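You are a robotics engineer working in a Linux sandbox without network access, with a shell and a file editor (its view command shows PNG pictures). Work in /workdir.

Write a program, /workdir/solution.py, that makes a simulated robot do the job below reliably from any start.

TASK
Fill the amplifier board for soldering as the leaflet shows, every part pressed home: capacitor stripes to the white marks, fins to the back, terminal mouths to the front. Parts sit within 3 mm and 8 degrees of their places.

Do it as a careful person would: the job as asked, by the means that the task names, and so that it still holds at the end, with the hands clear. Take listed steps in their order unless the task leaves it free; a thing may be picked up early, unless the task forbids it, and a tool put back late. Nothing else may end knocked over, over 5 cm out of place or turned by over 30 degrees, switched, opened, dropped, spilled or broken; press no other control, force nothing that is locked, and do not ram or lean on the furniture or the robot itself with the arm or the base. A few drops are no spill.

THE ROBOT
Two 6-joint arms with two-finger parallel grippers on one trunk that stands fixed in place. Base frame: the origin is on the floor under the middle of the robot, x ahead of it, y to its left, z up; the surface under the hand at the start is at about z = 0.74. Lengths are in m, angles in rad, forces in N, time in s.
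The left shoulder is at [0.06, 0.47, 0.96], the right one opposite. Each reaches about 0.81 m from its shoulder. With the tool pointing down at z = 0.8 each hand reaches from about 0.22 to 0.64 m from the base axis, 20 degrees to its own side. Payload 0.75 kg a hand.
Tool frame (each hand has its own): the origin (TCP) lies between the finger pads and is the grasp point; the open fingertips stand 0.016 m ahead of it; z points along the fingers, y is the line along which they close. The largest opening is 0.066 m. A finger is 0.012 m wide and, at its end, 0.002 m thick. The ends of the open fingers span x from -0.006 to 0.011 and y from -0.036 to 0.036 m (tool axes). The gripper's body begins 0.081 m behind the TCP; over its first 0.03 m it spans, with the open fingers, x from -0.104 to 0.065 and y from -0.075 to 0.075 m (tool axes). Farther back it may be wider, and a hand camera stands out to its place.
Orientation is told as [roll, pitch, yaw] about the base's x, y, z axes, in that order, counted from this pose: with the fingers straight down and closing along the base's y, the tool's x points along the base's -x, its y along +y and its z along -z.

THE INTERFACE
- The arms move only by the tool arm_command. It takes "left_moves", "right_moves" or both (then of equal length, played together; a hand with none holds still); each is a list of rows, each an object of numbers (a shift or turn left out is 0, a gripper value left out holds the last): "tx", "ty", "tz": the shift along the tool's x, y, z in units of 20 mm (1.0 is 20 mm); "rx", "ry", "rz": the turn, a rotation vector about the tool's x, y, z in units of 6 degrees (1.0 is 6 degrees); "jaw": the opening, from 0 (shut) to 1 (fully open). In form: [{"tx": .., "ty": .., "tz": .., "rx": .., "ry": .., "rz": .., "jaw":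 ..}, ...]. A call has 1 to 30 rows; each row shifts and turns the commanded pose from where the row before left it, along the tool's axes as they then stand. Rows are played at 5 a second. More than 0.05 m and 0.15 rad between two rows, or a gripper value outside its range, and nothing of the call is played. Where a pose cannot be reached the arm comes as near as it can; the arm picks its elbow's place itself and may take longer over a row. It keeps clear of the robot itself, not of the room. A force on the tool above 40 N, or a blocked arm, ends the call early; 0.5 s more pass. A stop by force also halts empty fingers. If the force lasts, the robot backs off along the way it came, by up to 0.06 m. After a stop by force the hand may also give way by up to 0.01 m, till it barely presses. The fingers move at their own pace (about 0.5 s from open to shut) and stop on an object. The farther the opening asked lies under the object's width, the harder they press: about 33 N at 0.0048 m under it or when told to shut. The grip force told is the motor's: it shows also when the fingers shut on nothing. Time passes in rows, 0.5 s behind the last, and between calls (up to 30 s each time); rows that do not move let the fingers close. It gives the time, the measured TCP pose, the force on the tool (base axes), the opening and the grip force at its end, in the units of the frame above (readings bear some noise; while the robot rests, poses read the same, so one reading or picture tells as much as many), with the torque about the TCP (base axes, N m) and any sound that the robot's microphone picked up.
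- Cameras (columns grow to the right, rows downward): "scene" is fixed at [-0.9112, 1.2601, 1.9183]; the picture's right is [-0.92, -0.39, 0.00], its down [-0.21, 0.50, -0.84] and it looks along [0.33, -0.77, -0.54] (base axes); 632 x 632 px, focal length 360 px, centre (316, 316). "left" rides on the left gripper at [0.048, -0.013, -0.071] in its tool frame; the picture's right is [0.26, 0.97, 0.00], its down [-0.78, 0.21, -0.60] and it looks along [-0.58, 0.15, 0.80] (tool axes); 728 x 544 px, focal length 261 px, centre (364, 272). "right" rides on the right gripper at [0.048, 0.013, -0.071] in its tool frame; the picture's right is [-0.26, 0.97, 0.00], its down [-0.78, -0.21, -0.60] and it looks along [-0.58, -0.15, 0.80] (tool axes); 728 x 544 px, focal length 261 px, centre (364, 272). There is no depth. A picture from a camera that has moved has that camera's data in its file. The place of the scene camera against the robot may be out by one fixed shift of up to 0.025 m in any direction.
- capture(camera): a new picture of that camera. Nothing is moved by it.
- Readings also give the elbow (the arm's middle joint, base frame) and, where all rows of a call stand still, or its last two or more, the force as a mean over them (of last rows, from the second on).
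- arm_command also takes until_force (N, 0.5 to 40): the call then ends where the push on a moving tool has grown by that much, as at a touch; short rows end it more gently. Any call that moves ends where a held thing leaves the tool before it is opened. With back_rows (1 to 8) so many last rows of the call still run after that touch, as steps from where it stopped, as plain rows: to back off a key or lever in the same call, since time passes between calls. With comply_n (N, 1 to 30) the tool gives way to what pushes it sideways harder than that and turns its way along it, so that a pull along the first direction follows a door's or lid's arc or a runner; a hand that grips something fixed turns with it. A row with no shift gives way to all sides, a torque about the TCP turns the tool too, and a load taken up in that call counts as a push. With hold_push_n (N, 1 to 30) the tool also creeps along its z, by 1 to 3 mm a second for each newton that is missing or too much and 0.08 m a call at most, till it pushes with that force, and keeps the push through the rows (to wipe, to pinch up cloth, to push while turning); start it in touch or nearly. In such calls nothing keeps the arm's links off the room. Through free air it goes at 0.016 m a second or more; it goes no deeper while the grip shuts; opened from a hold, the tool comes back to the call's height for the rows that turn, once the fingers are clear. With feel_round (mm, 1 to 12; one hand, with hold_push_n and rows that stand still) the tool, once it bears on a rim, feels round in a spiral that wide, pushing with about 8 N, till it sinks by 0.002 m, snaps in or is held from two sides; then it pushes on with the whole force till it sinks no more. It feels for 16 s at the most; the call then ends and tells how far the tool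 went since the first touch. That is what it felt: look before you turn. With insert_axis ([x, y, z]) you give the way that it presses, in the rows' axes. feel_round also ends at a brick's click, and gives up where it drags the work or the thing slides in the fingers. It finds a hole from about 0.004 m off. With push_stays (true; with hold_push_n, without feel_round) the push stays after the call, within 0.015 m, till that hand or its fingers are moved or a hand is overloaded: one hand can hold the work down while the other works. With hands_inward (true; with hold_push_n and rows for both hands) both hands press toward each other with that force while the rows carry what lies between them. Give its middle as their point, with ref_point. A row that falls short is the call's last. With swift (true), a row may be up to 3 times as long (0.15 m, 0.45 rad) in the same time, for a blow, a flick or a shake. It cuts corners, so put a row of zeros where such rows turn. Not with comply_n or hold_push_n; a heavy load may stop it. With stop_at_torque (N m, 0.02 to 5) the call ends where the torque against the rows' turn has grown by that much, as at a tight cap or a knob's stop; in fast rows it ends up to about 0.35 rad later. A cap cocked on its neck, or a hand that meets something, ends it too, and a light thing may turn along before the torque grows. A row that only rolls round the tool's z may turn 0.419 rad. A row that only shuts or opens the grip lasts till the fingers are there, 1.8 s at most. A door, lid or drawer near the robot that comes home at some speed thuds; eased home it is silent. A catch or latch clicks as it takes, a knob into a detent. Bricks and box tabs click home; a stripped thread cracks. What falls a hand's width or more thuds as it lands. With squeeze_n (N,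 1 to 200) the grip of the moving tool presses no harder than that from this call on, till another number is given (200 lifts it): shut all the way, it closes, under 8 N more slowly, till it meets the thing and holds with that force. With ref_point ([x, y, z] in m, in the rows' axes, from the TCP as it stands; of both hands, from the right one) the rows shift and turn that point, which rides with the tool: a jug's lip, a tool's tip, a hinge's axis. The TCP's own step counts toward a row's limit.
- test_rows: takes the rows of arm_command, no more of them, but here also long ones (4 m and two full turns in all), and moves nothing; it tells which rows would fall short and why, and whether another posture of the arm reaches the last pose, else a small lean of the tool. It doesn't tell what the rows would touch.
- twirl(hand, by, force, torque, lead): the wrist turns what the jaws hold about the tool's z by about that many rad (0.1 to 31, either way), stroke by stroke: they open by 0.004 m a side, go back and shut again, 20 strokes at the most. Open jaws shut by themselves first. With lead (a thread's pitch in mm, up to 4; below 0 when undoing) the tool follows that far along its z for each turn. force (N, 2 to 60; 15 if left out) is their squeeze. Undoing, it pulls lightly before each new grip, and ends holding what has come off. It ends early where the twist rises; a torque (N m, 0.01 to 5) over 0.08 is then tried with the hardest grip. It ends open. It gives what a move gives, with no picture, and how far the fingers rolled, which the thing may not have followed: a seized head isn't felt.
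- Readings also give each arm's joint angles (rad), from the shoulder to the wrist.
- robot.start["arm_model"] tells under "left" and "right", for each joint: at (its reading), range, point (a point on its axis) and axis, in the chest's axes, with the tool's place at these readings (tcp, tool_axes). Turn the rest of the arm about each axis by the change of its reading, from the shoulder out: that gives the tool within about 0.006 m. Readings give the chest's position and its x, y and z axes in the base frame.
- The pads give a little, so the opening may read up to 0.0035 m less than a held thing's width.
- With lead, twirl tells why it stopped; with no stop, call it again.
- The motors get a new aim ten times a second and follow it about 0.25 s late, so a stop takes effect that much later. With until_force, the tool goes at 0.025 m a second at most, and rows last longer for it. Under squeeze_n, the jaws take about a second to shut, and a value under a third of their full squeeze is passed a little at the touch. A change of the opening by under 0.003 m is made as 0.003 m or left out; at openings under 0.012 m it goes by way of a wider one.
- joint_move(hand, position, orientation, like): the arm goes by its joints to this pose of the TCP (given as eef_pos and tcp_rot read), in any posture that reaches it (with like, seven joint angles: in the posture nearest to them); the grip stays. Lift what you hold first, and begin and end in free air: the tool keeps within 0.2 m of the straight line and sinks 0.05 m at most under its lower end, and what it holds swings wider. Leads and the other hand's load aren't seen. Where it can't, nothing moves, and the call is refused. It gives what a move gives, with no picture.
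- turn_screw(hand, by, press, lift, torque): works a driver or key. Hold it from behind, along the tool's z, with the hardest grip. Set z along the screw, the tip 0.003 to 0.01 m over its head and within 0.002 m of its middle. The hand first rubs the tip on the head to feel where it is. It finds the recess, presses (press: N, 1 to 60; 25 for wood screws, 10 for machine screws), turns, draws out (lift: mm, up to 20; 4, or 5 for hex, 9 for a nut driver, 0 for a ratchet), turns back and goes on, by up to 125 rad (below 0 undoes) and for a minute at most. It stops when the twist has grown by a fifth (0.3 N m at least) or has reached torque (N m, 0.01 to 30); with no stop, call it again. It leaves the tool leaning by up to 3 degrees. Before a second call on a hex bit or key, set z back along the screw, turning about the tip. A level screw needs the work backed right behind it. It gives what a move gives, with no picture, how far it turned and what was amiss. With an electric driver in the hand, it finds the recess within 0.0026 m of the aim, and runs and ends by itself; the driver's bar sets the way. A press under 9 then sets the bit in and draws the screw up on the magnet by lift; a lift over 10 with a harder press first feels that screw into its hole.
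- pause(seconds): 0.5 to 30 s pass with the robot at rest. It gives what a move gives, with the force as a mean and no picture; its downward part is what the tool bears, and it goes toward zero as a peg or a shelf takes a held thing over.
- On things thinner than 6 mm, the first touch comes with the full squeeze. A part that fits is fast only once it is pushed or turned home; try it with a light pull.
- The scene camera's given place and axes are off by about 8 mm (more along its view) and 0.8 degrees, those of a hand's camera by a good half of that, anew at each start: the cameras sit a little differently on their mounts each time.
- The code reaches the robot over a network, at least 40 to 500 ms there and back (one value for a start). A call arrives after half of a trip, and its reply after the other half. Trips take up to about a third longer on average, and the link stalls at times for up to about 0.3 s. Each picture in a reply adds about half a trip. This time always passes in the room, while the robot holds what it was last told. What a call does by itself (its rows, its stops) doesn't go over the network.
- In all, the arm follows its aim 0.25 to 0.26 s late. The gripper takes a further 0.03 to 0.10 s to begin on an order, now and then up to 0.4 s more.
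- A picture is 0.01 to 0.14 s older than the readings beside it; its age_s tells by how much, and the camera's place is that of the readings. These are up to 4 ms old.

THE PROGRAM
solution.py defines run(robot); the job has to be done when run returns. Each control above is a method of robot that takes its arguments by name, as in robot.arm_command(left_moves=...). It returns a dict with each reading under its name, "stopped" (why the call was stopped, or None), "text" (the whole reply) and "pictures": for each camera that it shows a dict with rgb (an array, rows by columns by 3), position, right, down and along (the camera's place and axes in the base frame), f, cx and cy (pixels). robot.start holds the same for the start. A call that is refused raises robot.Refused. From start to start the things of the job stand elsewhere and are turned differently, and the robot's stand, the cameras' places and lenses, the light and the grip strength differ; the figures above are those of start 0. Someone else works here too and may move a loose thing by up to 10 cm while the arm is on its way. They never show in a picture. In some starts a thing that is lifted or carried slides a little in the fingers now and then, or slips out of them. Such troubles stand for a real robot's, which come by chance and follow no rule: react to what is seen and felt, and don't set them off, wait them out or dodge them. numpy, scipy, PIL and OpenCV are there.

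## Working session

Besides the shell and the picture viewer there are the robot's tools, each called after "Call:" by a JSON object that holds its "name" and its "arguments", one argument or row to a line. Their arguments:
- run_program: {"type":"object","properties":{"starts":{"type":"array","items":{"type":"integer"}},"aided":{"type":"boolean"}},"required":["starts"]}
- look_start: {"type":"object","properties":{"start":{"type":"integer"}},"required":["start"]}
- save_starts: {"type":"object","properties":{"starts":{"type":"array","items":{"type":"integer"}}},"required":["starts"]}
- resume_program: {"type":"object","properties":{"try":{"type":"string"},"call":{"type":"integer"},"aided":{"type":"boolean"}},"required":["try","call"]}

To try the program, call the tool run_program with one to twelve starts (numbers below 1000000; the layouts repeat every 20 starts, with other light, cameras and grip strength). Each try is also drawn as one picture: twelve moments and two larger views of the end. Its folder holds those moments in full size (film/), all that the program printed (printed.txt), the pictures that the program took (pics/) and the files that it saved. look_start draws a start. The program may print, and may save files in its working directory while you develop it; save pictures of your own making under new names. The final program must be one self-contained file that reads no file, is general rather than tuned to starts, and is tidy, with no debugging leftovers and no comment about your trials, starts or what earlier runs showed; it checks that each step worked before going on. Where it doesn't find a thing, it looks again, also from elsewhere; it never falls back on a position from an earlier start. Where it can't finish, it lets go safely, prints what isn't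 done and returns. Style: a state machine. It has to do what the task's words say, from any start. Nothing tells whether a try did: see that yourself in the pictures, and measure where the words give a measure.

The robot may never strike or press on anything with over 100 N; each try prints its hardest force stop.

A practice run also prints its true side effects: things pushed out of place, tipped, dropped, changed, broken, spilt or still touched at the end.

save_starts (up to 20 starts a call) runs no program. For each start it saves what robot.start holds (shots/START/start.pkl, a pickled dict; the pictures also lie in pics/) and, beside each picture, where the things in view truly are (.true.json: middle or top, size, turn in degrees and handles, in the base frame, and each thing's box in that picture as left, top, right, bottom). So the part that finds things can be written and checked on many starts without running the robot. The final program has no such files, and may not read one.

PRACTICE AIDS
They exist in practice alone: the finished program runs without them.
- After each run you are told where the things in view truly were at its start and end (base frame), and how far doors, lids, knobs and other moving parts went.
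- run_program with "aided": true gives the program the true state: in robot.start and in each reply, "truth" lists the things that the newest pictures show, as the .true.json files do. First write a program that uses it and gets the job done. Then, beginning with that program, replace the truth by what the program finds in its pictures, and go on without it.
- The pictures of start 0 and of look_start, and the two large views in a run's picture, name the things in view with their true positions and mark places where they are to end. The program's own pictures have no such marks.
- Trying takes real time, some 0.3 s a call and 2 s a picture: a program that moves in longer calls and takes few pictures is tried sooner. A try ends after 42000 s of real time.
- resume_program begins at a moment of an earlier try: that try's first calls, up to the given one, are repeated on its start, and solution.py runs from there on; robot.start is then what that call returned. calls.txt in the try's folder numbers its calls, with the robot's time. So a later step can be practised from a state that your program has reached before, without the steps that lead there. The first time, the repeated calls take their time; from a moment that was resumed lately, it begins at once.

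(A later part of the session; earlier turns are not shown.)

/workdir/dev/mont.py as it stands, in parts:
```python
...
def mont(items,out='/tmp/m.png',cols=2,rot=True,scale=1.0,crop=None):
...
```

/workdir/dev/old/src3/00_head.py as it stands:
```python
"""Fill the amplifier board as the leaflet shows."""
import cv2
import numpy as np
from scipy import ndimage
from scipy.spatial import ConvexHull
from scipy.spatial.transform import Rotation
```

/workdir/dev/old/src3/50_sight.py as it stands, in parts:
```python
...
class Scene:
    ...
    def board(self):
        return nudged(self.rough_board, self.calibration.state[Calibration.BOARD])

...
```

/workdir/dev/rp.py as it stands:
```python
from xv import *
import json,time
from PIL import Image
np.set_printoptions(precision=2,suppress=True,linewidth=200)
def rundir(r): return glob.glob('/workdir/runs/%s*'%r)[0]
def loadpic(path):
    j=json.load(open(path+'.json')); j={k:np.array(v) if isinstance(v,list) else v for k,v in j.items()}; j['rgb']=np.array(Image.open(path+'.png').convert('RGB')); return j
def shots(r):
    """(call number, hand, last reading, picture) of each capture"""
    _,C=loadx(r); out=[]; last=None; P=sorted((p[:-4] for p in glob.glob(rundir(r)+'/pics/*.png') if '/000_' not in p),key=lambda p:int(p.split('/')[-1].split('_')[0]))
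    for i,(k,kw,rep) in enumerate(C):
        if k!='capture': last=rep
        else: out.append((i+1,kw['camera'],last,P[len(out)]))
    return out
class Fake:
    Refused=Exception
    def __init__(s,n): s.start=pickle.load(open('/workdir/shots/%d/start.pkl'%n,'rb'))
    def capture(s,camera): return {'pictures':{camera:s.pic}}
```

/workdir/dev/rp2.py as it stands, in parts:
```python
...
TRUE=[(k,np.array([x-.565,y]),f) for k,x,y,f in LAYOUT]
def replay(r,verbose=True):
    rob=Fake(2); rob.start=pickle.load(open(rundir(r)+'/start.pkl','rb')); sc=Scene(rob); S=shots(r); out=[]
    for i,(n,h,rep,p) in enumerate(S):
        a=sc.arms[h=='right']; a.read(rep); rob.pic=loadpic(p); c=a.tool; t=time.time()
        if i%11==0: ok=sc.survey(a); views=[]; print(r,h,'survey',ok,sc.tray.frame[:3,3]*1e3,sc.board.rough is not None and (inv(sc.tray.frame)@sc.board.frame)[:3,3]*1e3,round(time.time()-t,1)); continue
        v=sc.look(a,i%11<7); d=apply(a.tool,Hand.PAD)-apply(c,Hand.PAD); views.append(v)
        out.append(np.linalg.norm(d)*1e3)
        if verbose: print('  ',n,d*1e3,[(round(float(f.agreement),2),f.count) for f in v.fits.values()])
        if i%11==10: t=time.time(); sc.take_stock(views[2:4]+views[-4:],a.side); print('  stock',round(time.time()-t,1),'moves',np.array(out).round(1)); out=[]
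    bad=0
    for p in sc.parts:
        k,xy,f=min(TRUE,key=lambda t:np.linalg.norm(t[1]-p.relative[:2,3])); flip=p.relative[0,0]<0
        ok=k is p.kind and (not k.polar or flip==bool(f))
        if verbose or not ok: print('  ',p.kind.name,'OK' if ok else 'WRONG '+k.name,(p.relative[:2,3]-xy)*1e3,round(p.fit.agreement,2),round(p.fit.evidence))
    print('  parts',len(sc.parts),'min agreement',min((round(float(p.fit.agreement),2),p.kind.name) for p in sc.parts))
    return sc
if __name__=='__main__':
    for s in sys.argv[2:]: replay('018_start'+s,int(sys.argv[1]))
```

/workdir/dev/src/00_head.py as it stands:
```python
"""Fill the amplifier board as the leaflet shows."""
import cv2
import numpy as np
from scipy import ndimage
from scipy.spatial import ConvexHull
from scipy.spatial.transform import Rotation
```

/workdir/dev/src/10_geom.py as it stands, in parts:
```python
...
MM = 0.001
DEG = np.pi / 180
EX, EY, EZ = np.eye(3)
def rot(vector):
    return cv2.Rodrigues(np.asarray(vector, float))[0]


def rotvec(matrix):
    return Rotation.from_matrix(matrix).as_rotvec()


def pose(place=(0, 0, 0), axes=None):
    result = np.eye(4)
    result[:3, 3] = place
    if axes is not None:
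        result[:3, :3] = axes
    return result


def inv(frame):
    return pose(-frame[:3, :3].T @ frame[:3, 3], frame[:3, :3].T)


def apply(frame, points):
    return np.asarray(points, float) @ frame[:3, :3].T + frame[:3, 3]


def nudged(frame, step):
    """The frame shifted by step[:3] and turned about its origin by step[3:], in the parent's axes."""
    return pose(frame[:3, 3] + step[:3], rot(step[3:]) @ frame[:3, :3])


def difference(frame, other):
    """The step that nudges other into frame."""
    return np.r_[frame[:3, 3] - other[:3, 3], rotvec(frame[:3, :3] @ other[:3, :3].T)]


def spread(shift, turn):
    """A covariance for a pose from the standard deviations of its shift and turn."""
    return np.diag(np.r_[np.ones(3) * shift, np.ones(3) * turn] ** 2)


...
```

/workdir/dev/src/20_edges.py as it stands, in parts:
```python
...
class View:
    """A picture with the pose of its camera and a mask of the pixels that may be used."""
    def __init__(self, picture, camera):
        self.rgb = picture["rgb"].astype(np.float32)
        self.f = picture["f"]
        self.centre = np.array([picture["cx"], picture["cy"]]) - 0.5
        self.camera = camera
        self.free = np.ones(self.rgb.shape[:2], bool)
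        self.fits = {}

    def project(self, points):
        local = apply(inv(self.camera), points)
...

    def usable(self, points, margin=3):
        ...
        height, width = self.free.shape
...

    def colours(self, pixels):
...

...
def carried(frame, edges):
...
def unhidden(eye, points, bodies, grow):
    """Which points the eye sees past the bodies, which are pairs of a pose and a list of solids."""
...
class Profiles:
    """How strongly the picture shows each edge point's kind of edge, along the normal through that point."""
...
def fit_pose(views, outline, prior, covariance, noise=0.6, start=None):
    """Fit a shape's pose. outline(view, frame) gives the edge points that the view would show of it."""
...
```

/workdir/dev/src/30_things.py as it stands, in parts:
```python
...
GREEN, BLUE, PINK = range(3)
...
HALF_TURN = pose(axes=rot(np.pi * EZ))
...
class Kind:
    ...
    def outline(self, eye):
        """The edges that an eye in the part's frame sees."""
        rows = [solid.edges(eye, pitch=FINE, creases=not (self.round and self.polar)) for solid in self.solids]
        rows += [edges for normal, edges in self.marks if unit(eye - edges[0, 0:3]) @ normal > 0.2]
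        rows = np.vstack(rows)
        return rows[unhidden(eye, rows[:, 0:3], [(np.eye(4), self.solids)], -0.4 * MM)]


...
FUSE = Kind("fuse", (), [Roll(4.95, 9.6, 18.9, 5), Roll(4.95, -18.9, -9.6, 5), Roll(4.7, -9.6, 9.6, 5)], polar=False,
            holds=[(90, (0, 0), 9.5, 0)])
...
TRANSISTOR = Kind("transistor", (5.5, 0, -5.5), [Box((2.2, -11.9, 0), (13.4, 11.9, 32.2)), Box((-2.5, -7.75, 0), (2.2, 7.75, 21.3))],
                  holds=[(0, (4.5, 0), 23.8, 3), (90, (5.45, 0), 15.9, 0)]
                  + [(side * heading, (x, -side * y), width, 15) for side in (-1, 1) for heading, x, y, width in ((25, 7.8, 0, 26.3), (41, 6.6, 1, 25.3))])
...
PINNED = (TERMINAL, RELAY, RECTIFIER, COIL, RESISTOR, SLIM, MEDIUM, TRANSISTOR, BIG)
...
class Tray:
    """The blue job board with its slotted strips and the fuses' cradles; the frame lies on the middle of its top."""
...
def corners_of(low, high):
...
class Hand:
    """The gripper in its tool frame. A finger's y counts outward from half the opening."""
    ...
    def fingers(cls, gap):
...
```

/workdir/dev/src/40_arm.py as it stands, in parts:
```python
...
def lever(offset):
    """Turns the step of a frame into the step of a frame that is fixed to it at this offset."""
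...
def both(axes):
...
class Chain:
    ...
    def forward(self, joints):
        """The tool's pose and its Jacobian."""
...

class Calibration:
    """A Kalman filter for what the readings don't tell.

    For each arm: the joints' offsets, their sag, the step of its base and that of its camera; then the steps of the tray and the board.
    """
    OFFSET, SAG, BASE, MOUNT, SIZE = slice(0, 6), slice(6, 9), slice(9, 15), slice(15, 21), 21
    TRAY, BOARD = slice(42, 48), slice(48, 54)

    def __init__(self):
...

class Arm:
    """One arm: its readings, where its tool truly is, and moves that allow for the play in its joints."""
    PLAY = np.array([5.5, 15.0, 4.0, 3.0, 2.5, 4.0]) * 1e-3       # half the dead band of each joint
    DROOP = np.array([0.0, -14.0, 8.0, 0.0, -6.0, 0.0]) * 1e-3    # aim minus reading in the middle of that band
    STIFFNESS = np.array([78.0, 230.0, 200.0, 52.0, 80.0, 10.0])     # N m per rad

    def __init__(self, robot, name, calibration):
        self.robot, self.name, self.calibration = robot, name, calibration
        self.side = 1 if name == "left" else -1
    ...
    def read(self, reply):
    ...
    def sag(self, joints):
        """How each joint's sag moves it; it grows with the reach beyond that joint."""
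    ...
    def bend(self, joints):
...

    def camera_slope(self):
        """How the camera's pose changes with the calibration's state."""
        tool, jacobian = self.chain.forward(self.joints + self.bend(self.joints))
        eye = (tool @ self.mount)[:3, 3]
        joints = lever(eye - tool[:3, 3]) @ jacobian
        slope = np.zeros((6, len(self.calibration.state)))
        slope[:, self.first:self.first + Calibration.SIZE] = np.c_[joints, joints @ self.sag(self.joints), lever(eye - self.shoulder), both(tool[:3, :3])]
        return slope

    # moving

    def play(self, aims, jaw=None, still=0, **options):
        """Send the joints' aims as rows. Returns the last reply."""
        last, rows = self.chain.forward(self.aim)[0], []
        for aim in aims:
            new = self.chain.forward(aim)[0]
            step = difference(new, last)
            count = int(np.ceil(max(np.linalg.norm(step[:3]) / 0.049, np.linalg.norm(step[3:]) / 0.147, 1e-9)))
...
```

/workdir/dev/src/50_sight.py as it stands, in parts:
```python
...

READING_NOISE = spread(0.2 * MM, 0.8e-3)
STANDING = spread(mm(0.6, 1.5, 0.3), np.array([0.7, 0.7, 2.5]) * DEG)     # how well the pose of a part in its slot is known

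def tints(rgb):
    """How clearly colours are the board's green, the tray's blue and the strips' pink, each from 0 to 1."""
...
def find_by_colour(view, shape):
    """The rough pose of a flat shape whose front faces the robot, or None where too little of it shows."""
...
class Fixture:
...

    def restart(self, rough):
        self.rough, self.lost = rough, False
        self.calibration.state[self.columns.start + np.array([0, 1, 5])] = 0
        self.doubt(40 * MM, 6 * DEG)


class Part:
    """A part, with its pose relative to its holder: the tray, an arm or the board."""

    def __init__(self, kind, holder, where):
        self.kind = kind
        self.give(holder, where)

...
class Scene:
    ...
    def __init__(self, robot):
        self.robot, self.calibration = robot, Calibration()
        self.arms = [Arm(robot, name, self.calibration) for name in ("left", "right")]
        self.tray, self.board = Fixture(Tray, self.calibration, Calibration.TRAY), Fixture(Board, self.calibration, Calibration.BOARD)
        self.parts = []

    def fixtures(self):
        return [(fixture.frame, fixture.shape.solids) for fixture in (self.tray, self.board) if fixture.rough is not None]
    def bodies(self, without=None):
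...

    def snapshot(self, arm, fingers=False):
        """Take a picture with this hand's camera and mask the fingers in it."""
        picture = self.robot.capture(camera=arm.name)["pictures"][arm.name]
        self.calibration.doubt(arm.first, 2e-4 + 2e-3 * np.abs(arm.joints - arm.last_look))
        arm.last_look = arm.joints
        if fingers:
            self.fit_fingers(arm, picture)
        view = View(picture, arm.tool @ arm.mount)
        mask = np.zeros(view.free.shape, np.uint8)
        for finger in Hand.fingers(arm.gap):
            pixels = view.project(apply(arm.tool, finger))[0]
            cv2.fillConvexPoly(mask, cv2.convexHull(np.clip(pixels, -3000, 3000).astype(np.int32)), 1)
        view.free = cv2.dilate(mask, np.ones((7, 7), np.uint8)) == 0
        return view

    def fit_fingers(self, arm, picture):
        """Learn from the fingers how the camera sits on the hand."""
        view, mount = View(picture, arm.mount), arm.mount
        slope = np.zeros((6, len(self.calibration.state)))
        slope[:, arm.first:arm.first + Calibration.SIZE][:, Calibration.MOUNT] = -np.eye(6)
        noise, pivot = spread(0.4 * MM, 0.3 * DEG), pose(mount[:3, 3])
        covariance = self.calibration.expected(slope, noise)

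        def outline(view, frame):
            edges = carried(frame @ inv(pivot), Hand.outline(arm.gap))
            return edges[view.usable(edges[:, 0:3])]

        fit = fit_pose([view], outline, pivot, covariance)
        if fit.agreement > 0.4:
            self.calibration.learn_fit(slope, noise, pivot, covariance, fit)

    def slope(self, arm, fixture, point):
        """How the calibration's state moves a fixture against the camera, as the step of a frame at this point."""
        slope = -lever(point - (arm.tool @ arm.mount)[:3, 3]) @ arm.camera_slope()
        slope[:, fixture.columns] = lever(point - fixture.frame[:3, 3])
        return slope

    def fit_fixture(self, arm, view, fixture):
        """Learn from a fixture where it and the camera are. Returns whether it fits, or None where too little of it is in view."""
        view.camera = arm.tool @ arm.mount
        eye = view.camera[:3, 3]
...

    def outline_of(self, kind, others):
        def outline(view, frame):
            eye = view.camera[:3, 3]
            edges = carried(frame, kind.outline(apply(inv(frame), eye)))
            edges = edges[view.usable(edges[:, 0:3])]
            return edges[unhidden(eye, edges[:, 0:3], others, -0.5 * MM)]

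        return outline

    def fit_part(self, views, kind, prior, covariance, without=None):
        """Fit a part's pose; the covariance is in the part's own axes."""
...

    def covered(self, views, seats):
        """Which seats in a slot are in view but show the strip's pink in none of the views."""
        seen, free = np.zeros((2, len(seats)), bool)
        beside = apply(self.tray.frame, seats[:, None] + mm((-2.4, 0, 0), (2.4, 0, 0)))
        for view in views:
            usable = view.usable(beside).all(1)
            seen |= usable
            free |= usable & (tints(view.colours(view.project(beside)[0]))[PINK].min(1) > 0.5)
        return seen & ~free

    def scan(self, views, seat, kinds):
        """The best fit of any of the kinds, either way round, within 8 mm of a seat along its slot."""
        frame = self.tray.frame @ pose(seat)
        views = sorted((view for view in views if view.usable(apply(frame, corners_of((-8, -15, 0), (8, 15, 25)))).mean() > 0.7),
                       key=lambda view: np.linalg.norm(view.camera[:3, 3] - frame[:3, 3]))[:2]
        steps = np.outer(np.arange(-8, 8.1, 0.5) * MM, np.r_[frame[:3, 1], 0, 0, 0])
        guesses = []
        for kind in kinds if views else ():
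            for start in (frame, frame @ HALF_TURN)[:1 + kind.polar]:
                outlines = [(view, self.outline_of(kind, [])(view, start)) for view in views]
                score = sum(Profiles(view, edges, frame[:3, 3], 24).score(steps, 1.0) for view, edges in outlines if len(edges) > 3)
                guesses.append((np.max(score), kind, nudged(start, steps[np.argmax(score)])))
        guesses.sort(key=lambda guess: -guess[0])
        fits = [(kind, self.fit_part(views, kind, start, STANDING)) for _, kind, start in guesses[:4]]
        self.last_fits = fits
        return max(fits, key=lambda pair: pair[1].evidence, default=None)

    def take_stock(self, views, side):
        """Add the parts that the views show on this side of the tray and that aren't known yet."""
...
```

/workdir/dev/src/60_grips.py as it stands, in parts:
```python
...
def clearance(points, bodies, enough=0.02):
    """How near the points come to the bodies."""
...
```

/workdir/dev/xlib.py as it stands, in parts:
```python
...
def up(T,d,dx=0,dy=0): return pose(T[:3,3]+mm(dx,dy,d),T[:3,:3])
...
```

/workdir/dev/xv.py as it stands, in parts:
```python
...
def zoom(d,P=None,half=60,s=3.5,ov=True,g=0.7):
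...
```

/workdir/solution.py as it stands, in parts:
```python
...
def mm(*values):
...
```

```bash
cd /workdir/dev && python3 - <<'E'
s=open('src/40_arm.py').read()
a=s.index('class Calibration:'); b=s.index('class Arm:')
s=s[:a]+'''class Sighting:
    """What a picture told of a thing's pose in the camera's frame, as a step about the eye.

    predict() gives that pose as the calibration has it, and how the calibration's state moves it.
    """

    def __init__(self, predict, noise, frame, information, pull=0.0):
        self.predict, self.noise, self.frame, self.information, self.pull = predict, noise, frame, information, pull

    def linearised(self):
        predicted, slope = self.predict()
        return slope, self.pull + self.information @ difference(self.frame @ inv(predicted), np.eye(4))


class Calibration:
    """A Kalman filter for what the readings don't tell.

    For each arm: the joints' offsets, their sag, the step of its base and that of its camera; then the steps of the tray and the board.
    """
    OFFSET, SAG, BASE, MOUNT, SIZE = slice(0, 6), slice(6, 9), slice(9, 15), slice(15, 21), 21
    TRAY, BOARD = slice(42, 48), slice(48, 54)

    def __init__(self):
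        arm = np.r_[[0.035] * 6, [0.012] * 3, [6 * MM] * 3, [0.01] * 3, [4 * MM] * 3, [0.5 * DEG] * 3]
        fixture = np.r_[40 * MM, 40 * MM, 0.3 * MM, 0.002, 0.002, 6 * DEG]
        self.prior = np.diag(np.r_[arm, arm, fixture, fixture] ** 2)
        heights = [self.TRAY.start + 2, self.BOARD.start + 2]
        self.prior[np.ix_(heights, heights)] += (8 * MM) ** 2
        self.state, self.covariance = np.zeros(54), self.prior.copy()
        self.first_sightings = []       # kept and solved anew as a whole, until the calibration is settled

    def expected(self, slope, noise):
        return slope @ self.covariance @ slope.T + noise

    def doubt(self, first, deviations):
        index = first + np.arange(len(deviations))
        self.covariance[index, index] += np.square(deviations)

    def update(self, slope, noise, information, pull):
        gain = self.covariance @ slope.T @ np.linalg.inv(np.eye(6) + information @ self.expected(slope, noise))
        self.state = self.state + gain @ pull
        covariance = self.covariance - gain @ information @ slope @ self.covariance
        self.covariance = (covariance + covariance.T) / 2

    def learn(self, sighting):
        if self.first_sightings is None:
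            slope, pull = sighting.linearised()
            self.update(slope, sighting.noise, sighting.information, pull)
        else:
            self.first_sightings.append(sighting)
            self.solve()

    def solve(self):
        for _ in range(3):
            point, terms = self.state, [(sighting, *sighting.linearised()) for sighting in self.first_sightings]
            self.state, self.covariance = np.zeros(len(point)), self.prior
            for sighting, slope, pull in terms:
                self.update(slope, 4 * sighting.noise, sighting.information, pull + sighting.information @ slope @ (point - self.state))

    def settle(self):
        """From now on follow the sightings one by one, measuring from the tray where it is."""
        self.first_sightings = None
        self.update(np.eye(len(self.state))[self.TRAY], spread(0.1 * MM, 2e-4), 1e12 * np.eye(6), np.zeros(6))


'''+s[b:]
a=s.index('    def camera_slope(self):'); b=s.index('    # moving')
s=s[:a]+'''    def camera_at(self, joints):
        """The camera's pose, and how the calibration's state moves it."""
        tool, jacobian = self.chain.forward(joints + self.bend(joints))
        base, mount = self.base(), self.mount
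        camera = base @ tool @ mount
        turning = both(base[:3, :3]) @ lever(tool[:3, :3] @ mount[:3, 3]) @ jacobian
        slope = np.zeros((6, len(self.calibration.state)))
        slope[:, self.first:self.first + Calibration.SIZE] = np.c_[
            turning, turning @ self.sag(joints), lever(camera[:3, 3] - apply(base, self.shoulder)), both((base @ tool)[:3, :3])]
        return camera, slope

    def seen_from_camera(self):
        """The tool's pose in the camera's frame, and how the calibration's state moves it."""
        slope = np.zeros((6, len(self.calibration.state)))
        slope[:, self.first:self.first + Calibration.SIZE][:, Calibration.MOUNT] = -both(self.mount[:3, :3].T)
        return inv(self.mount), slope

'''+s[b:]
open('src/40_arm.py','w').write(s)

s=open('src/50_sight.py').read()
s=s.replace('''    def restart(self, rough):
        self.rough, self.lost = rough, False
        self.calibration.state[self.columns.start + np.array([0, 1, 5])] = 0
        self.doubt(40 * MM, 6 * DEG)
''','''    def restart(self, rough):
        self.rough = rough
        self.calibration.state[self.columns.start + np.array([0, 1, 5])] = 0
        self.doubt(40 * MM, 6 * DEG)

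    def seen_from(self, arm, joints):
        """Its pose in a camera's frame, and how the calibration's state moves it."""
        camera, slope = arm.camera_at(joints)
        slope = -slope
        slope[:, self.columns] = lever(camera[:3, 3] - self.frame[:3, 3])
        return inv(camera) @ self.frame, both(camera[:3, :3].T) @ slope
''')
a=s.index('    def snapshot('); b=s.index('    def outline_of(')
s=s[:a]+'''    def snapshot(self, arm, fingers=False):
        """Take a picture with this hand's camera and mask the fingers in it. The fingers can tell how the camera sits on the hand."""
        view = View(self.robot.capture(camera=arm.name)["pictures"][arm.name], np.eye(4))
        self.calibration.doubt(arm.first, 2e-4 + 2e-3 * np.abs(arm.joints - arm.last_look))
        arm.last_look = arm.joints
        if fingers:
            self.sight(view, arm.seen_from_camera, FINGER_NOISE, Hand.outline(arm.gap), 40)
        mask = np.zeros(view.free.shape, np.uint8)
        for finger in Hand.fingers(arm.gap):
            pixels = view.project(apply(inv(arm.mount), finger))[0]
            cv2.fillConvexPoly(mask, cv2.convexHull(np.clip(pixels, -3000, 3000).astype(np.int32)), 1)
        view.free = cv2.dilate(mask, np.ones((7, 7), np.uint8)) == 0
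        return view

    def sight(self, view, predict, noise, edges, fewest):
        """Fit a thing's edges and learn from that. Returns whether they fit, or None where too few are in view."""
        def outline(view, step):
            rows = carried(step @ predicted, edges)
            return rows[view.usable(rows[:, 0:3])]

        view.camera = np.eye(4)
        predicted, slope = predict()
        covariance = 2 * self.calibration.expected(slope, 2 * noise)
        fit = fit_pose([view], outline, np.eye(4), covariance)
        view.fits.append(fit)
        if fit.count < fewest:
            return None
        if fit.agreement > 0.45:
            known = np.linalg.inv(covariance)
            self.calibration.learn(Sighting(predict, noise, fit.frame @ predicted, np.linalg.inv(fit.covariance) - known, known @ difference(fit.frame, np.eye(4))))
        return fit.agreement > 0.45

    def sight_fixture(self, arm, view, fixture):
        frame, eye = fixture.frame, (arm.tool @ arm.mount)[:3, 3]
        edges = fixture.shape.outline(apply(inv(frame), eye))
        edges = edges[np.linalg.norm(apply(frame, edges[:, 0:3]) - eye, axis=1) < 0.45]
        points = apply(frame, edges[:, 0:3])
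        edges = edges[unhidden(eye, points, self.fixtures(), -0.2 * MM) & unhidden(eye, points, self.bodies(), 0.7 * MM)]
        fits = self.sight(view, partial(fixture.seen_from, arm, arm.joints), READING_NOISE, edges, 100)
        view.camera = arm.tool @ arm.mount
        return fits

    def look(self, arm, fingers=False):
        """Take a picture and learn from the fixtures in it. Returns the view."""
        view = self.snapshot(arm, fingers)
        at_strips = abs(apply(inv(self.tray.frame), arm.tool[:3, 3])[1]) > 0.16
        near, far = (self.tray, self.board) if at_strips else (self.board, self.tray)
        self.sight_fixture(arm, view, far)
        fits = self.sight_fixture(arm, view, near)
        if fits is False:
            near.doubt(6 * MM, 2 * DEG)
            fits = self.sight_fixture(arm, view, near)
        near.lost = fits is False
        return view

    def survey(self, arm):
        """Find both fixtures by their colours from high up. Returns whether their edges confirm it."""
        view, calibration = self.snapshot(arm, fingers=True), self.calibration
        for fixture in (self.tray, self.board):
            view.camera = arm.tool @ arm.mount
            rough = find_by_colour(view, fixture.shape)
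            if rough is None:
                return False
            if fixture.rough is None or fixture.lost and calibration.first_sightings is None:
                fixture.restart(rough)
            seen, turn = inv(view.camera) @ rough, both(view.camera[:3, :3].T)
            doubt = turn @ spread(10 * MM, np.array([4, 4, 2.5]) * DEG) @ turn.T
            doubt[:3, :3] += np.outer(seen[:3, 3], seen[:3, 3]) * 0.08 ** 2
            doubt = lever(-seen[:3, 3]) @ doubt @ lever(-seen[:3, 3]).T
            calibration.learn(Sighting(partial(fixture.seen_from, arm, arm.joints), READING_NOISE, seen, np.linalg.inv(doubt)))
            fixture.lost = not self.sight_fixture(arm, view, fixture)
        return not (self.tray.lost or self.board.lost)

'''+s[b:]
s=s.replace("READING_NOISE = spread(0.2 * MM, 0.8e-3)\n","READING_NOISE, FINGER_NOISE = spread(0.2 * MM, 0.8e-3), spread(0.3 * MM, 0.2 * DEG)\n")
open('src/50_sight.py','w').write(s)
s=open('src/20_edges.py').read().replace("self.fits = {}","self.fits = []"); open('src/20_edges.py','w').write(s)
s=open('src/00_head.py').read().replace("import cv2","from functools import partial\n\nimport cv2"); open('src/00_head.py','w').write(s)
s=open('rp2.py').read()
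s=s.replace("c=a.tool; t=time.time()","c=a.tool if sc.tray.rough is None else inv(sc.tray.frame)@a.tool; t=time.time()")
s=s.replace("d=apply(a.tool,Hand.PAD)-apply(c,Hand.PAD)","d=apply(inv(sc.tray.frame)@a.tool,Hand.PAD)-apply(c,Hand.PAD)").replace("v.fits.values()","v.fits")
s=s.replace("views.append(v)","views.append(v); v.rel=inv(sc.tray.frame)@v.camera")
s=s.replace("t=time.time(); sc.take_stock(","t=time.time(); [setattr(v,'camera',sc.tray.frame@v.rel) for v in views]; sc.take_stock(")
s=s.replace("    bad=0\n","""    if verbose:
        for g in sc.calibration.first_sightings:
            pr,_=g.predict(); D=g.frame@inv(pr)
            if g.information[0,0]>1e5 and g.noise is READING_NOISE: print(((apply(D,[0,0,.12])-[0,0,.12])*1e3).round(1),(rotvec(D[:3,:3])*1e3).round(),end=' | ')
        print(); print([sc.calibration.state[k:k+21]*1e3 for k in (0,21)])
""")
open('rp2.py','w').write(s)
E
python3 rp2.py 1 104 107 2>&1 | cut -c1-1500 | grep -v ' OK '
```

```text
018_start104 left survey True [567.73  -1.16 756.17] [ 9.38  0.1  39.65] 1.2
   6 [ 1.5  -4.57  0.55] [(0.87, 214), (0.88, 645), (0.7, 1102)]
   8 [-1.05  0.37  0.21] [(0.9, 209), (0.62, 864), (0.86, 626)]
   10 [-0.4  -0.5   0.52] [(0.64, 207), (0.59, 616), (0.87, 1086)]
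   12 [-0.36  0.5  -0.38] [(0.87, 211), (0.81, 296), (0.8, 935)]
   14 [-0.07  0.17  0.17] [(0.9, 213), (0.72, 517), (0.79, 807)]
   16 [-0.66 -0.09  0.27] [(0.82, 208), (0.0, 0), (0.7, 1001)]
   18 [-0.26  0.14  0.33] [(0.96, 69), (0.66, 1150)]
   20 [-0.08  0.01  0.01] [(0.65, 13), (0.71, 1043)]
   22 [-0.07  0.09  0.08] [(0.72, 6), (0.69, 849)]
   24 [-0.23  0.11  0.06] [(0.91, 222), (0.69, 956)]
  stock 1.4 moves [4.8 1.1 0.8 0.7 0.3 0.7 0.4 0.1 0.1 0.3]
018_start104 right survey True [569.66  -1.08 755.71] [ 9.13  0.01 39.78] 1.4
   29 [ 2.17 -2.89  1.99] [(0.58, 221), (0.83, 561), (0.61, 1011)]
   31 [1.22 1.52 2.5 ] [(0.57, 217), (0.64, 649), (0.8, 615)]
   33 [-1.43  1.94  0.67] [(0.35, 210), (0.62, 414), (0.81, 896)]
   35 [-0.86 -0.73 -0.45] [(0.56, 223), (0.72, 242), (0.75, 939)]
   37 [-1.23 -0.83  0.58] [(0.63, 221), (0.69, 491), (0.71, 878)]
   39 [-1.18 -0.21  0.42] [(0.61, 215), (0.0, 0), (0.67, 887)]
   41 [-1.08 -0.45  0.44] [(0.86, 88), (0.61, 1164)]
   43 [-0.82 -0.15  0.34] [(0.0, 0), (0.63, 1014)]
   45 [0.27 0.28 0.34] [(0.0, 0), (0.6, 756)]
   47 [ 0.   -0.03  0.09] [(0.88, 73), (0.62, 848)]
  stock 1.7 moves [4.1 3.2 2.5 1.2 1.6 1.3 1.3 0.9 0.5 0.1]
[ 0.3  0.4 -1.3] [ 3. -3. -1.] | [ 0.7  0.7 -0.6] [ 6. -2.  0.] | [ 0.4  0.4 -0.4] [ 2. -1.  0.] | [-0.   0.3 -0.7] [-0. -1.  0.] | [-0.1 -0.2 -0.5] [-1. -0. -0.] | [ 0.2 -0.2 -0.4] [ 1.  0. -1.] | [ 0.1 -0.4 -0.4] [-1.  1.  2.] | [ 0.6 -0.2 -0.5] [0. 1. 1.] | [-0.1  0.9  0.2] [-4. -0.  0.] | [0.4 0.8 0.3] [-3.  0. -1.] | [0.  0.3 0.3] [ 1.  1. -1.] | [ 0.1 -0.1  0.1] [ 1.  0. -1.] | [-0.5 -0.1  0.2] [-2. -2. -0.] | [-0.2 -0.7  0.6] [ 3.  2. -0.] | [-0.1  0.1 -0. ] [1. 2. 0.] | [-0.  -0.1  0.2] [0. 1. 0.] | [-0.1  0.2  0.7] [-1. -2. -0.] | [-0.4  0.2  0.5] [ 0. -0.  0.] | [-0.4  0.2 -1.8] [ 4.  3. -0.]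 | [-0.   0.5 -1.3] [ 6.  2. -2.] | [ 0.4 -0.1 -0.8] [ 3. -1. -2.] | [ 0.3 -0.3 -1. ] [ 1. -2. -2.] | [ 0.3 -0.4 -1. ] [0. 1. 3.] | [ 0.7 -0.3 -0.7] [3. 1. 3.] | [ 0.8 -0.2 -0.3] [-1. -1. -3.] | [-1.7 -0.4 -1.9] [-2. -0. -3.] | [-0.6  1.1  0.1] [-7. -2.  0.] | [-0.8  1.1  0.4] [-6. -0.  1.] | [-1.4 -0.3  0.5] [ 2. -2.  3.] | [-1.5  0.   0.9] [ 2. -2.  3.] | [ 0.9 -0.5 -0.3] [-3.  3.  0.] | [0.4 0.2 0.6] [ 1. -1.  1.] | [0.2 0.2 0.8] [ 1. -1. -1.] | [-0.5 -0.6  0.2] [2. 0. 1.] | [ 0.2 -0.3  0.2] [-1. -0. -0.] | 
[array([  4.76,  -4.1 ,   0.76, -17.94, -41.78,  42.99,  -1.24,  11.99,   4.28,  -0.26,  -2.63,   3.12,   3.85,   0.61,  -0.39,   3.65,  -6.18,  -7.31,  -5.18,  -3.59, -10.22]), array([  2.8 ,   5.6 , -18.7 , -28.37, -17.6 , -27.61,  -3.16,  38.05,  -0.2 ,  -0.3 ,   2.8 ,  -6.08,  -3.95,  -3.92,   0.23,  -6.83,   4.8 ,   1.87,   2.75,  -4.77, -21.96])]
   terminal block WRONG terminal block [0.34 0.05] 0.42 28
  parts 15 min agreement (0.42, 'terminal block')
018_start107 left survey True [566.84   1.95 753.11] [ 9.34  0.16 39.62] 1.1
   6 [ 0.45 -1.11  0.18] [(0.84, 208), (0.87, 626), (0.72, 1066)]
   8 [ 0.21 -0.09 -0.51] [(0.89, 203), (0.65, 795), (0.87, 624)]
   10 [ 0.68 -0.94  2.35] [(0.9, 196), (0.58, 601), (0.86, 1057)]
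   12 [-0.28  0.64 -0.23] [(0.87, 211), (0.78, 281), (0.81, 969)]
   14 [ 0.08 -0.1   0.35] [(0.93, 210), (0.72, 527), (0.8, 777)]
   16 [-0.32 -0.02  0.22] [(0.81, 203), (0.0, 0), (0.67, 1021)]
   18 [-0.04  0.07  0.07] [(0.97, 57), (0.66, 1110)]
   20 [0.02 0.11 0.12] [(0.33, 9), (0.67, 1028)]
   22 [ 0.06 -0.01  0.11] [(0.5, 6), (0.69, 820)]
   24 [-0.08  0.03  0.16] [(0.87, 197), (0.69, 954)]
  stock 1.7 moves [1.2 0.6 2.6 0.7 0.4 0.4 0.1 0.2 0.1 0.2]
018_start107 right survey True [563.54  -0.7  754.08] [ 9.13  0.12 39.66] 1.3
   29 [ 1.3  -0.61  0.87] [(0.89, 219), (0.86, 584), (0.67, 1038)]
   31 [0.79 0.39 0.43] [(0.88, 207), (0.64, 728), (0.84, 594)]
   33 [1.22 0.81 0.23] [(0.8, 202), (0.71, 379), (0.84, 952)]
   35 [-0.32 -0.24 -0.22] [(0.8, 219), (0.79, 239), (0.78, 903)]
   37 [-0.02  0.01  0.26] [(0.87, 219), (0.73, 525), (0.76, 858)]
   39 [-0.22  0.13  0.15] [(0.87, 210), (0.0, 0), (0.71, 962)]
   41 [-0.14 -0.05  0.1 ] [(0.93, 132), (0.64, 1144)]
   43 [-0.34 -0.05  0.11] [(0.0, 0), (0.66, 1010)]
   45 [0.12 0.01 0.18] [(0.91, 7), (0.64, 796)]
   47 [-0.06 -0.07  0.2 ] [(0.87, 123), (0.64, 948)]
  stock 1.7 moves [1.7 1.  1.5 0.5 0.3 0.3 0.2 0.4 0.2 0.2]
[ 0.6 -0.  -0.7] [ 2. -3. -0.] | [ 0.7 -0.1 -0. ] [ 4. -3.  1.] | [ 0.1  0.1 -0.2] [ 2.  1. -0.] | [-0.1  0.1 -0.3] [1. 2. 0.] | [ 0.1  0.9 -0.7] [-2.  0. -1.] | [ 0.   0.9 -0.8] [-1.  0. -1.] | [ 0.4 -0.5 -0.7] [1. 1. 1.] | [ 0.5 -0.3 -0.7] [1. 0. 0.] | [0.1 0.7 0.4] [-4. -1.  0.] | [0.1 0.5 0.6] [-4.  1.  1.] | [ 0.2 -0.1  0.3] [ 2. -0. -0.] | [ 0.1 -0.2  0.2] [ 1.  0. -1.] | [-0.3 -0.   0.2] [-1. -2.  1.] | [-0.1 -0.1 -0. ] [ 1.  2. -1.] | [-0.3 -0.   0.1] [ 0.  1. -2.] | [ 0.  -0.3 -0.1] [ 0.  1. -0.] | [-0.3 -0.1  0.6] [-1. -2.  1.] | [-0.2  0.   0.6] [-1. -1.  1.] | [-0.4  0.  -0.9] [2. 4. 1.] | [-0.3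  0.  -0.3] [3. 3. 0.] | [ 0.2 -0.1 -0.4] [ 2. -1. -1.] | [ 0.3 -0.1 -0.4] [ 1. -2. -1.] | [ 0.   0.3 -0. ] [-3.  0. -0.] | [0.1 0.3 0. ] [-1. -0. -0.] | [-0.2 -0.2 -0.7] [ 0. -2. -0.] | [-0.6  0.  -0.9] [ 1. -1.  0.] | [-0.3  0.6  0. ] [-2.  0. -0.] | [-0.5  0.5  0.1] [-3.  1. -0.] | [-0.2  0.1  0.1] [ 2. -0.  1.] | [-0.2 -0.1  0.3] [ 1. -0.  0.] | [0.2 0.2 0.1] [-1.  2. -1.] | [-0.3  0.1 -0.2] [-0. -1.  1.] | [-0.  -0.1  0.1] [ 0. -1.  2.] | [0.1 0.5 0.4] [-1. -1.  1.] | [ 0.  -0.5 -0. ] [ 1.  0. -0.] | [ 0.2 -0.3  0.3] [ 0.  0. -0.] | [ 0.3 -0.3  0.6] [ 0. -0. -1.] | 
[array([ 11.4 , -16.05,   7.17, -29.99,  -3.26,   5.52,  -1.66,   9.33,   0.55,   0.15,  -2.58,  -0.96,   2.05,   7.34,  -0.93,   6.75,  -2.78, -14.13,   4.31,   0.08,  -3.03]), array([ 17.91,  -0.65,   5.56, -66.81,   7.51,   7.33,  -7.66,  13.51,  11.01,  -0.14,   2.65,  -0.62,  -3.35,  -7.6 ,   1.46,  -2.27,   4.64,  -5.44,  -5.37,  10.61,  -6.93])]
   terminal block WRONG terminal block [0.46 0.3 ] 0.5 51
  parts 18 min agreement (0.45, 'terminal block')
```

```bash
cd /workdir/dev && python3 - <<'E'
s=open('src/40_arm.py').read()
s=s.replace("[0.01] * 3, [4 * MM] * 3, [0.5 * DEG] * 3]","[0.01] * 3, [6 * MM] * 3, [0.55 * DEG] * 3]")
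open('src/40_arm.py','w').write(s)
s=open('src/50_sight.py').read()
s=s.replace("Hand.outline(arm.gap), 40)","Hand.outline(arm.gap), 40, 0.7, 12)")
s=s.replace("def sight(self, view, predict, noise, edges, fewest):","def sight(self, view, predict, noise, edges, fewest=100, needed=0.45, tries=1):")
s=s.replace("READING_NOISE, edges, 100)","READING_NOISE, edges)")
s=s.replace('''        fit = fit_pose([view], outline, np.eye(4), covariance)
''','''        fit = fit_pose([view], outline, np.eye(4), covariance)
        for step in np.random.default_rng(0).multivariate_normal(np.zeros(6), covariance / 2, tries - 1):
            if fit.agreement < needed + 0.1:
                fit = max(fit, fit_pose([view], outline, np.eye(4), covariance, start=nudged(np.eye(4), step)), key=lambda each: each.evidence)
''').replace("if fit.agreement > 0.45:","if fit.agreement > needed:").replace("return fit.agreement > 0.45","return fit.agreement > needed")
s=s.replace("        self.last_fits = fits\n","        self.scans.append((seat, fits))\n").replace("        self.parts = []\n","        self.parts = []\n        self.scans = []\n")
open('src/50_sight.py','w').write(s)
s=open('rp2.py').read()
s=s.replace("    print('  parts',","""    for k,xy,f in TRUE:
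        if not any(np.linalg.norm(p.relative[:2,3]-xy)<.01 for p in sc.parts):
            print('   MISSING',k.name,xy*1e3,[[(kk.name[:5],round(float(ff.agreement),2),ff.count) for kk,ff in fits] for seat,fits in sc.scans if np.linalg.norm(seat[:2]-xy)<.012])
    print('  parts',""").replace("    if verbose:\n        for g","    if verbose>1:\n        for g")
s=s.replace("print('  stock',round(time.time()-t,1),'moves',np.array(out).round(1))","print('  moves',np.array(out).round(1),'fingers',np.array([v.fits[0].agreement for v in views[:6]]))")
open('rp2.py','w').write(s)
E
python3 rp2.py 0 100 101 102 103 104 105 106 107 2>&1 | cut -c1-260 | grep -v survey.True
```

```text
  moves [5.8 1.2 0.7 0.2 0.3 0.2 0.1 0.2 0.1 0.1] fingers [0.92 0.88 0.89 0.9  0.91 0.85]
  moves [2.2 1.2 0.8 0.2 0.1 0.3 0.2 0.1 0.1 0.1] fingers [0.89 0.89 0.88 0.86 0.9  0.88]
   terminal block WRONG terminal block [0.16 0.01] 0.66 88
   terminal block WRONG terminal block [-0.18  0.41] 0.61 70
   MISSING medium capacitor [  75. -350.] []
   MISSING transistor [ 75. 280.] []
   MISSING transistor [  75. -210.] []
   MISSING rectifier [-75. 350.] []
  parts 16 min agreement (0.57, 'resistor')
  moves [7.5 1.6 1.1 0.4 0.1 0.4 0.1 0.1 0.1 0.1] fingers [0.86 0.81 0.87 0.89 0.89 0.86]
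  moves [2.5 0.8 1.5 0.5 0.5 0.5 0.1 0.2 0.3 0.2] fingers [0.88 0.87 0.88 0.82 0.92 0.89]
   terminal block WRONG terminal block [0.24 0.3 ] 0.62 87
   MISSING resistor [   0. -350.] []
   MISSING transistor [ 75. 280.] []
   MISSING transistor [  75. -210.] []
   MISSING rectifier [-75. 350.] []
   MISSING terminal block [   0. -280.] [[('termi', 0.41, 228), ('termi', 0.42, 232), ('trans', 0.2, 313), ('relay', 0.22, 253)]]
  parts 15 min agreement (0.46, 'relay')
  moves [1.1 0.4 2.5 1.2 1.1 0.3 0.2 0.4 0.3 0.2] fingers [0.87 0.88 0.82 0.87 0.88 0.8 ]
  moves [3.  1.7 3.  0.8 0.4 0.6 0.3 0.1 0.3 0.2] fingers [0.89 0.88 0.89 0.83 0.9  0.9 ]
   MISSING medium capacitor [  0. 210.] []
   MISSING transistor [ 75. 280.] []
   MISSING transistor [  75. -210.] []
   MISSING rectifier [-75. 350.] []
  parts 16 min agreement (0.47, 'coil')
  moves [12.2  0.9  1.6  0.5  1.3  0.5  0.2  0.3  0.2  0.3] fingers [0.84 0.81 0.79 0.86 0.89 0.77]
  moves [1.9 1.3 0.6 0.3 1.3 0.2 0.2 0.6 0.2 0.2] fingers [0.83 0.83 0.84 0.85 0.88 0.89]
   terminal block WRONG terminal block [0.58 0.23] 0.58 72
   MISSING transistor [ 75. 280.] []
   MISSING rectifier [-75. 350.] []
  parts 18 min agreement (0.42, 'slim capacitor')
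  moves [4.8 1.1 0.8 0.7 0.2 0.7 0.4 0.1 0.1 0.3] fingers [0.87 0.9  0.64 0.87 0.9  0.82]
  moves [3.1 1.3 2.  0.6 0.4 0.7 0.5 0.3 0.2 0.3] fingers [0.88 0.85 0.64 0.86 0.87 0.91]
   terminal block WRONG terminal block [0.25 0.33] 0.56 71
   MISSING coil [   0. -210.] [[('coil', 0.41, 180), ('mediu', 0.18, 282), ('mediu', 0.17, 307), ('termi', 0.13, 291)]]
   MISSING transistor [ 75. 280.] []
   MISSING transistor [  75. -210.] []
   MISSING rectifier [-75. 350.] []
  parts 16 min agreement (0.43, 'terminal block')
  moves [4.4 0.4 1.6 0.2 0.9 0.2 0.1 0.4 0.1 0.1] fingers [0.87 0.88 0.9  0.92 0.92 0.8 ]
  moves [2.  1.3 1.5 0.4 0.4 0.5 0.2 0.2 0.1 0.1] fingers [0.88 0.87 0.92 0.87 0.92 0.91]
   terminal block WRONG terminal block [ 0.33 -0.09] 0.65 83
   MISSING transistor [ 75. 280.] []
   MISSING transistor [  75. -210.] []
   MISSING rectifier [-75. 350.] []
  parts 17 min agreement (0.5, 'coil')
  moves [1.1 1.2 1.3 0.7 0.5 0.4 0.1 0.1 0.2 0.1] fingers [0.87 0.83 0.84 0.86 0.9  0.8 ]
  moves [1.7 0.9 1.2 0.  0.6 0.3 0.1 0.2 0.3 0.1] fingers [0.91 0.89 0.89 0.89 0.89 0.92]
   terminal block WRONG terminal block [-0.07 -0.06] 0.49 50
   terminal block WRONG terminal block [-0.37  0.33] 0.47 41
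   MISSING transistor [ 75. 280.] []
   MISSING transistor [  75. -210.] []
   MISSING rectifier [-75. 350.] []
   MISSING fuse [-105.8  -45. ] [[('fuse', 0.23, 129)]]
  parts 16 min agreement (0.43, 'resistor')
  moves [1.2 0.5 2.6 0.7 0.4 0.4 0.1 0.2 0.1 0.2] fingers [0.84 0.89 0.9  0.87 0.93 0.81]
  moves [1.7 1.  1.5 0.5 0.3 0.3 0.2 0.4 0.2 0.2] fingers [0.89 0.88 0.8  0.8  0.87 0.87]
   terminal block WRONG terminal block [0.45 0.3 ] 0.51 53
   MISSING transistor [ 75. 280.] []
   MISSING transistor [  75. -210.] []
  parts 18 min agreement (0.45, 'terminal block')
```

```bash
cd /workdir/dev && cat > t2.py <<'E'
from rp2 import *
import rp2
src=open('rp2.py').read().replace("    return sc\n","    return sc,views\n").split("if __name__")[0]; exec(src)
it=[]
for s in ('106','101'):
  sc,views=replay('018_start'+s,0)
  for xy,f in (((-75,-210),0),((0,-280),1)):
    F=sc.tray.frame@pose(mm(*xy,12.5),rot(EZ*np.pi*f))
    for i in (0,2,4,6,7,9):
        v=views[i]; d=dict(rgb=v.rgb.astype(np.uint8),f=v.f,camera=v.camera,parts=[('terminal block',F,0)])
        it.append(('%s %d'%(f,i),zoom(d,apply(F,mm(0,0,10)),half=30,s=4,ov=False)))
mont(it,cols=6,rot=False)
E
python3 t2.py >/dev/null
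```

```text
(no output)
```

View /tmp/m.png

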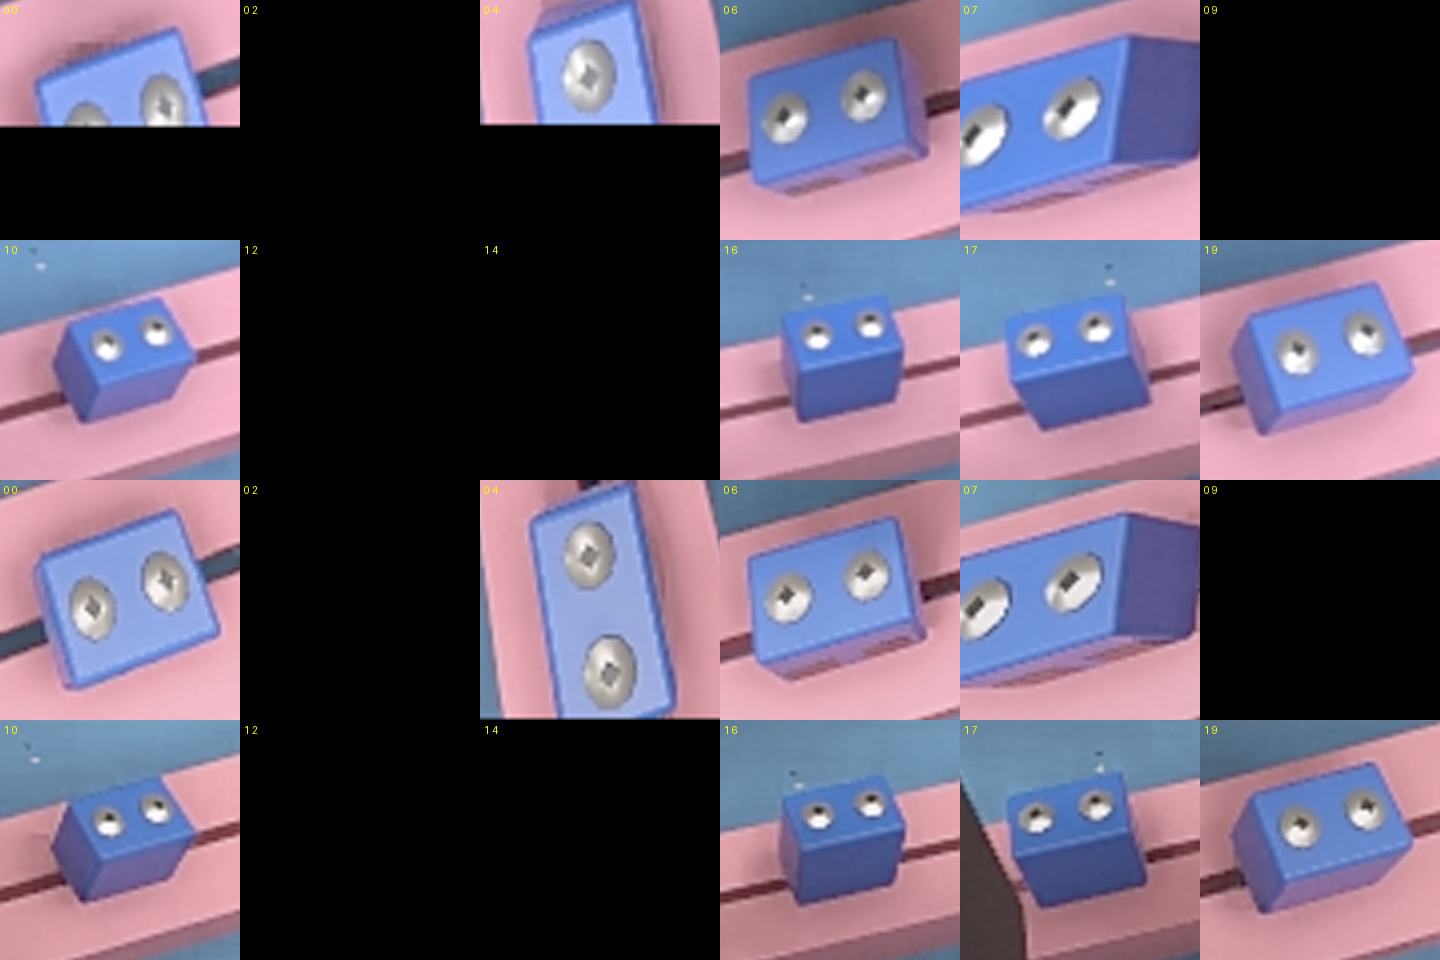

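```bash
cd /workdir/dev && python3 - <<'E'
s=open('src/50_sight.py').read()
a=s.index('    def covered(')
s=s[:a]+'''    def fit_either_way(self, views, kind, prior, covariance, without=None):
        """The fits of a part as it is thought to stand and turned half round, the better one first."""
        fits = [self.fit_part(views, kind, start, covariance, without) for start in (prior, prior @ HALF_TURN)[:1 + kind.polar]]
        return sorted(fits, key=lambda fit: -fit.evidence)

    def scan(self, views, seat, kinds):
        """The kind and the fit of the likeliest part within 8 mm of a seat, along its slot; None where there is none."""
        frame = self.tray.frame @ pose(seat)
        views = sorted((view for view in views if view.usable(apply(frame, corners_of((-8, -15, 0), (8, 15, 25)))).mean() > 0.7),
                       key=lambda view: np.linalg.norm(view.camera[:3, 3] - apply(frame, mm(-70, 0, 90))))[:3]
        steps = np.outer(np.arange(-8, 8.1, 0.5) * MM, np.r_[frame[:3, 1], 0, 0, 0])
        guesses = []
        for kind in kinds:
            for start in (frame, frame @ HALF_TURN)[:1 + (kind is TRANSISTOR)]:
                outlines = [(view, self.outline_of(kind, [])(view, start)) for view in views[:2]]
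                score = sum(Profiles(view, edges, frame[:3, 3], 24).score(steps, 1.0) for view, edges in outlines if len(edges) > 3)
                start = nudged(start, steps[np.argmax(score)])
                if views and not self.bare(views, kind, start):
                    guesses.append((np.max(score), kind, start))
        guesses.sort(key=lambda guess: -guess[0])
        fits = [(kind, self.fit_either_way(views, kind, start, STANDING)[0]) for _, kind, start in guesses[:3]]
        self.scans.append((seat, fits))
        return max((pair for pair in fits if pair[1].evidence > 0), key=lambda pair: pair[1].evidence, default=None)

    @staticmethod
    def bare(views, kind, frame):
        """Whether a view shows the strip's pink where the middle of this part would be."""
        points = apply(frame, kind.height / 2 * EZ + np.mgrid[-2:3:2, -3:4:3, 0:1].reshape(3, -1).T * MM)
        return any(tints(view.colours(view.project(points)[0]))[PINK].mean() > 0.55 for view in views if view.usable(points).all())

    def take_stock(self, views, side):
        """Add the parts that the views show on this side of the tray and that aren't known yet."""
        found = [self.scan(views, mm(x, y, Tray.CRADLE_SEAT), [FUSE]) for x, y in Tray.CRADLES if y * side > 0]
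        found += [self.scan(views, mm(x, side * y, Tray.TOP), PINNED) for x in Tray.ROWS for y in np.arange(Tray.SLOT[0] + 11, Tray.SLOT[1], 14)]
        for kind, fit in sorted(filter(None, found), key=lambda pair: -pair[1].evidence):
            if fit.agreement > 0.36 and clearance(apply(fit.frame, [kind.height / 2 * EZ]), self.bodies()) > 8 * MM:
                self.parts.append(Part(kind, self.tray, fit.frame))
                self.parts[-1].fit = fit
'''
open('src/50_sight.py','w').write(s)
s=open('src/30_things.py').read().replace("@ normal > 0.2]","@ normal > 0.33]"); open('src/30_things.py','w').write(s)
s=open('rp2.py').read().replace("print('  moves',","print('  t',round(time.time()-t),'moves',").replace(",'fingers',np.array([v.fits[0].agreement for v in views[:6]]))",")"); open('rp2.py','w').write(s)
E
(python3 rp2.py 0 100 101 102 103 > /tmp/a.txt 2>&1 &  python3 rp2.py 0 104 105 106 107 > /tmp/b.txt 2>&1; wait); cat /tmp/a.txt /tmp/b.txt | cut -c1-260 | grep -v survey.True | grep -v moves; grep moves /tmp/a.txt | head -2
```

```text
  parts 20 min agreement (0.5, 'rectifier')
   terminal block WRONG terminal block [0.24 0.3 ] 0.62 87
  parts 20 min agreement (0.46, 'resistor')
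   MISSING resistor [-75. 210.] [[('coil', 0.16, 170), ('termi', 0.25, 269), ('relay', 0.27, 319)]]
  parts 19 min agreement (0.4, 'coil')
   MISSING rectifier [-75. 350.] [[('trans', 0.19, 457), ('relay', 0.24, 458), ('trans', 0.15, 414)]]
  parts 19 min agreement (0.41, 'resistor')
  parts 20 min agreement (0.4, 'coil')
  parts 20 min agreement (0.43, 'rectifier')
   terminal block WRONG terminal block [-0.07 -0.06] 0.49 50
   MISSING fuse [-105.8  -45. ] [[('fuse', 0.23, 128)]]
  parts 19 min agreement (0.42, 'coil')
  parts 20 min agreement (0.42, 'rectifier')
  t 15 moves [5.8 1.2 0.7 0.2 0.3 0.2 0.1 0.2 0.1 0.1]
  t 13 moves [2.2 1.2 0.8 0.2 0.1 0.3 0.2 0.1 0.1 0.1]
```

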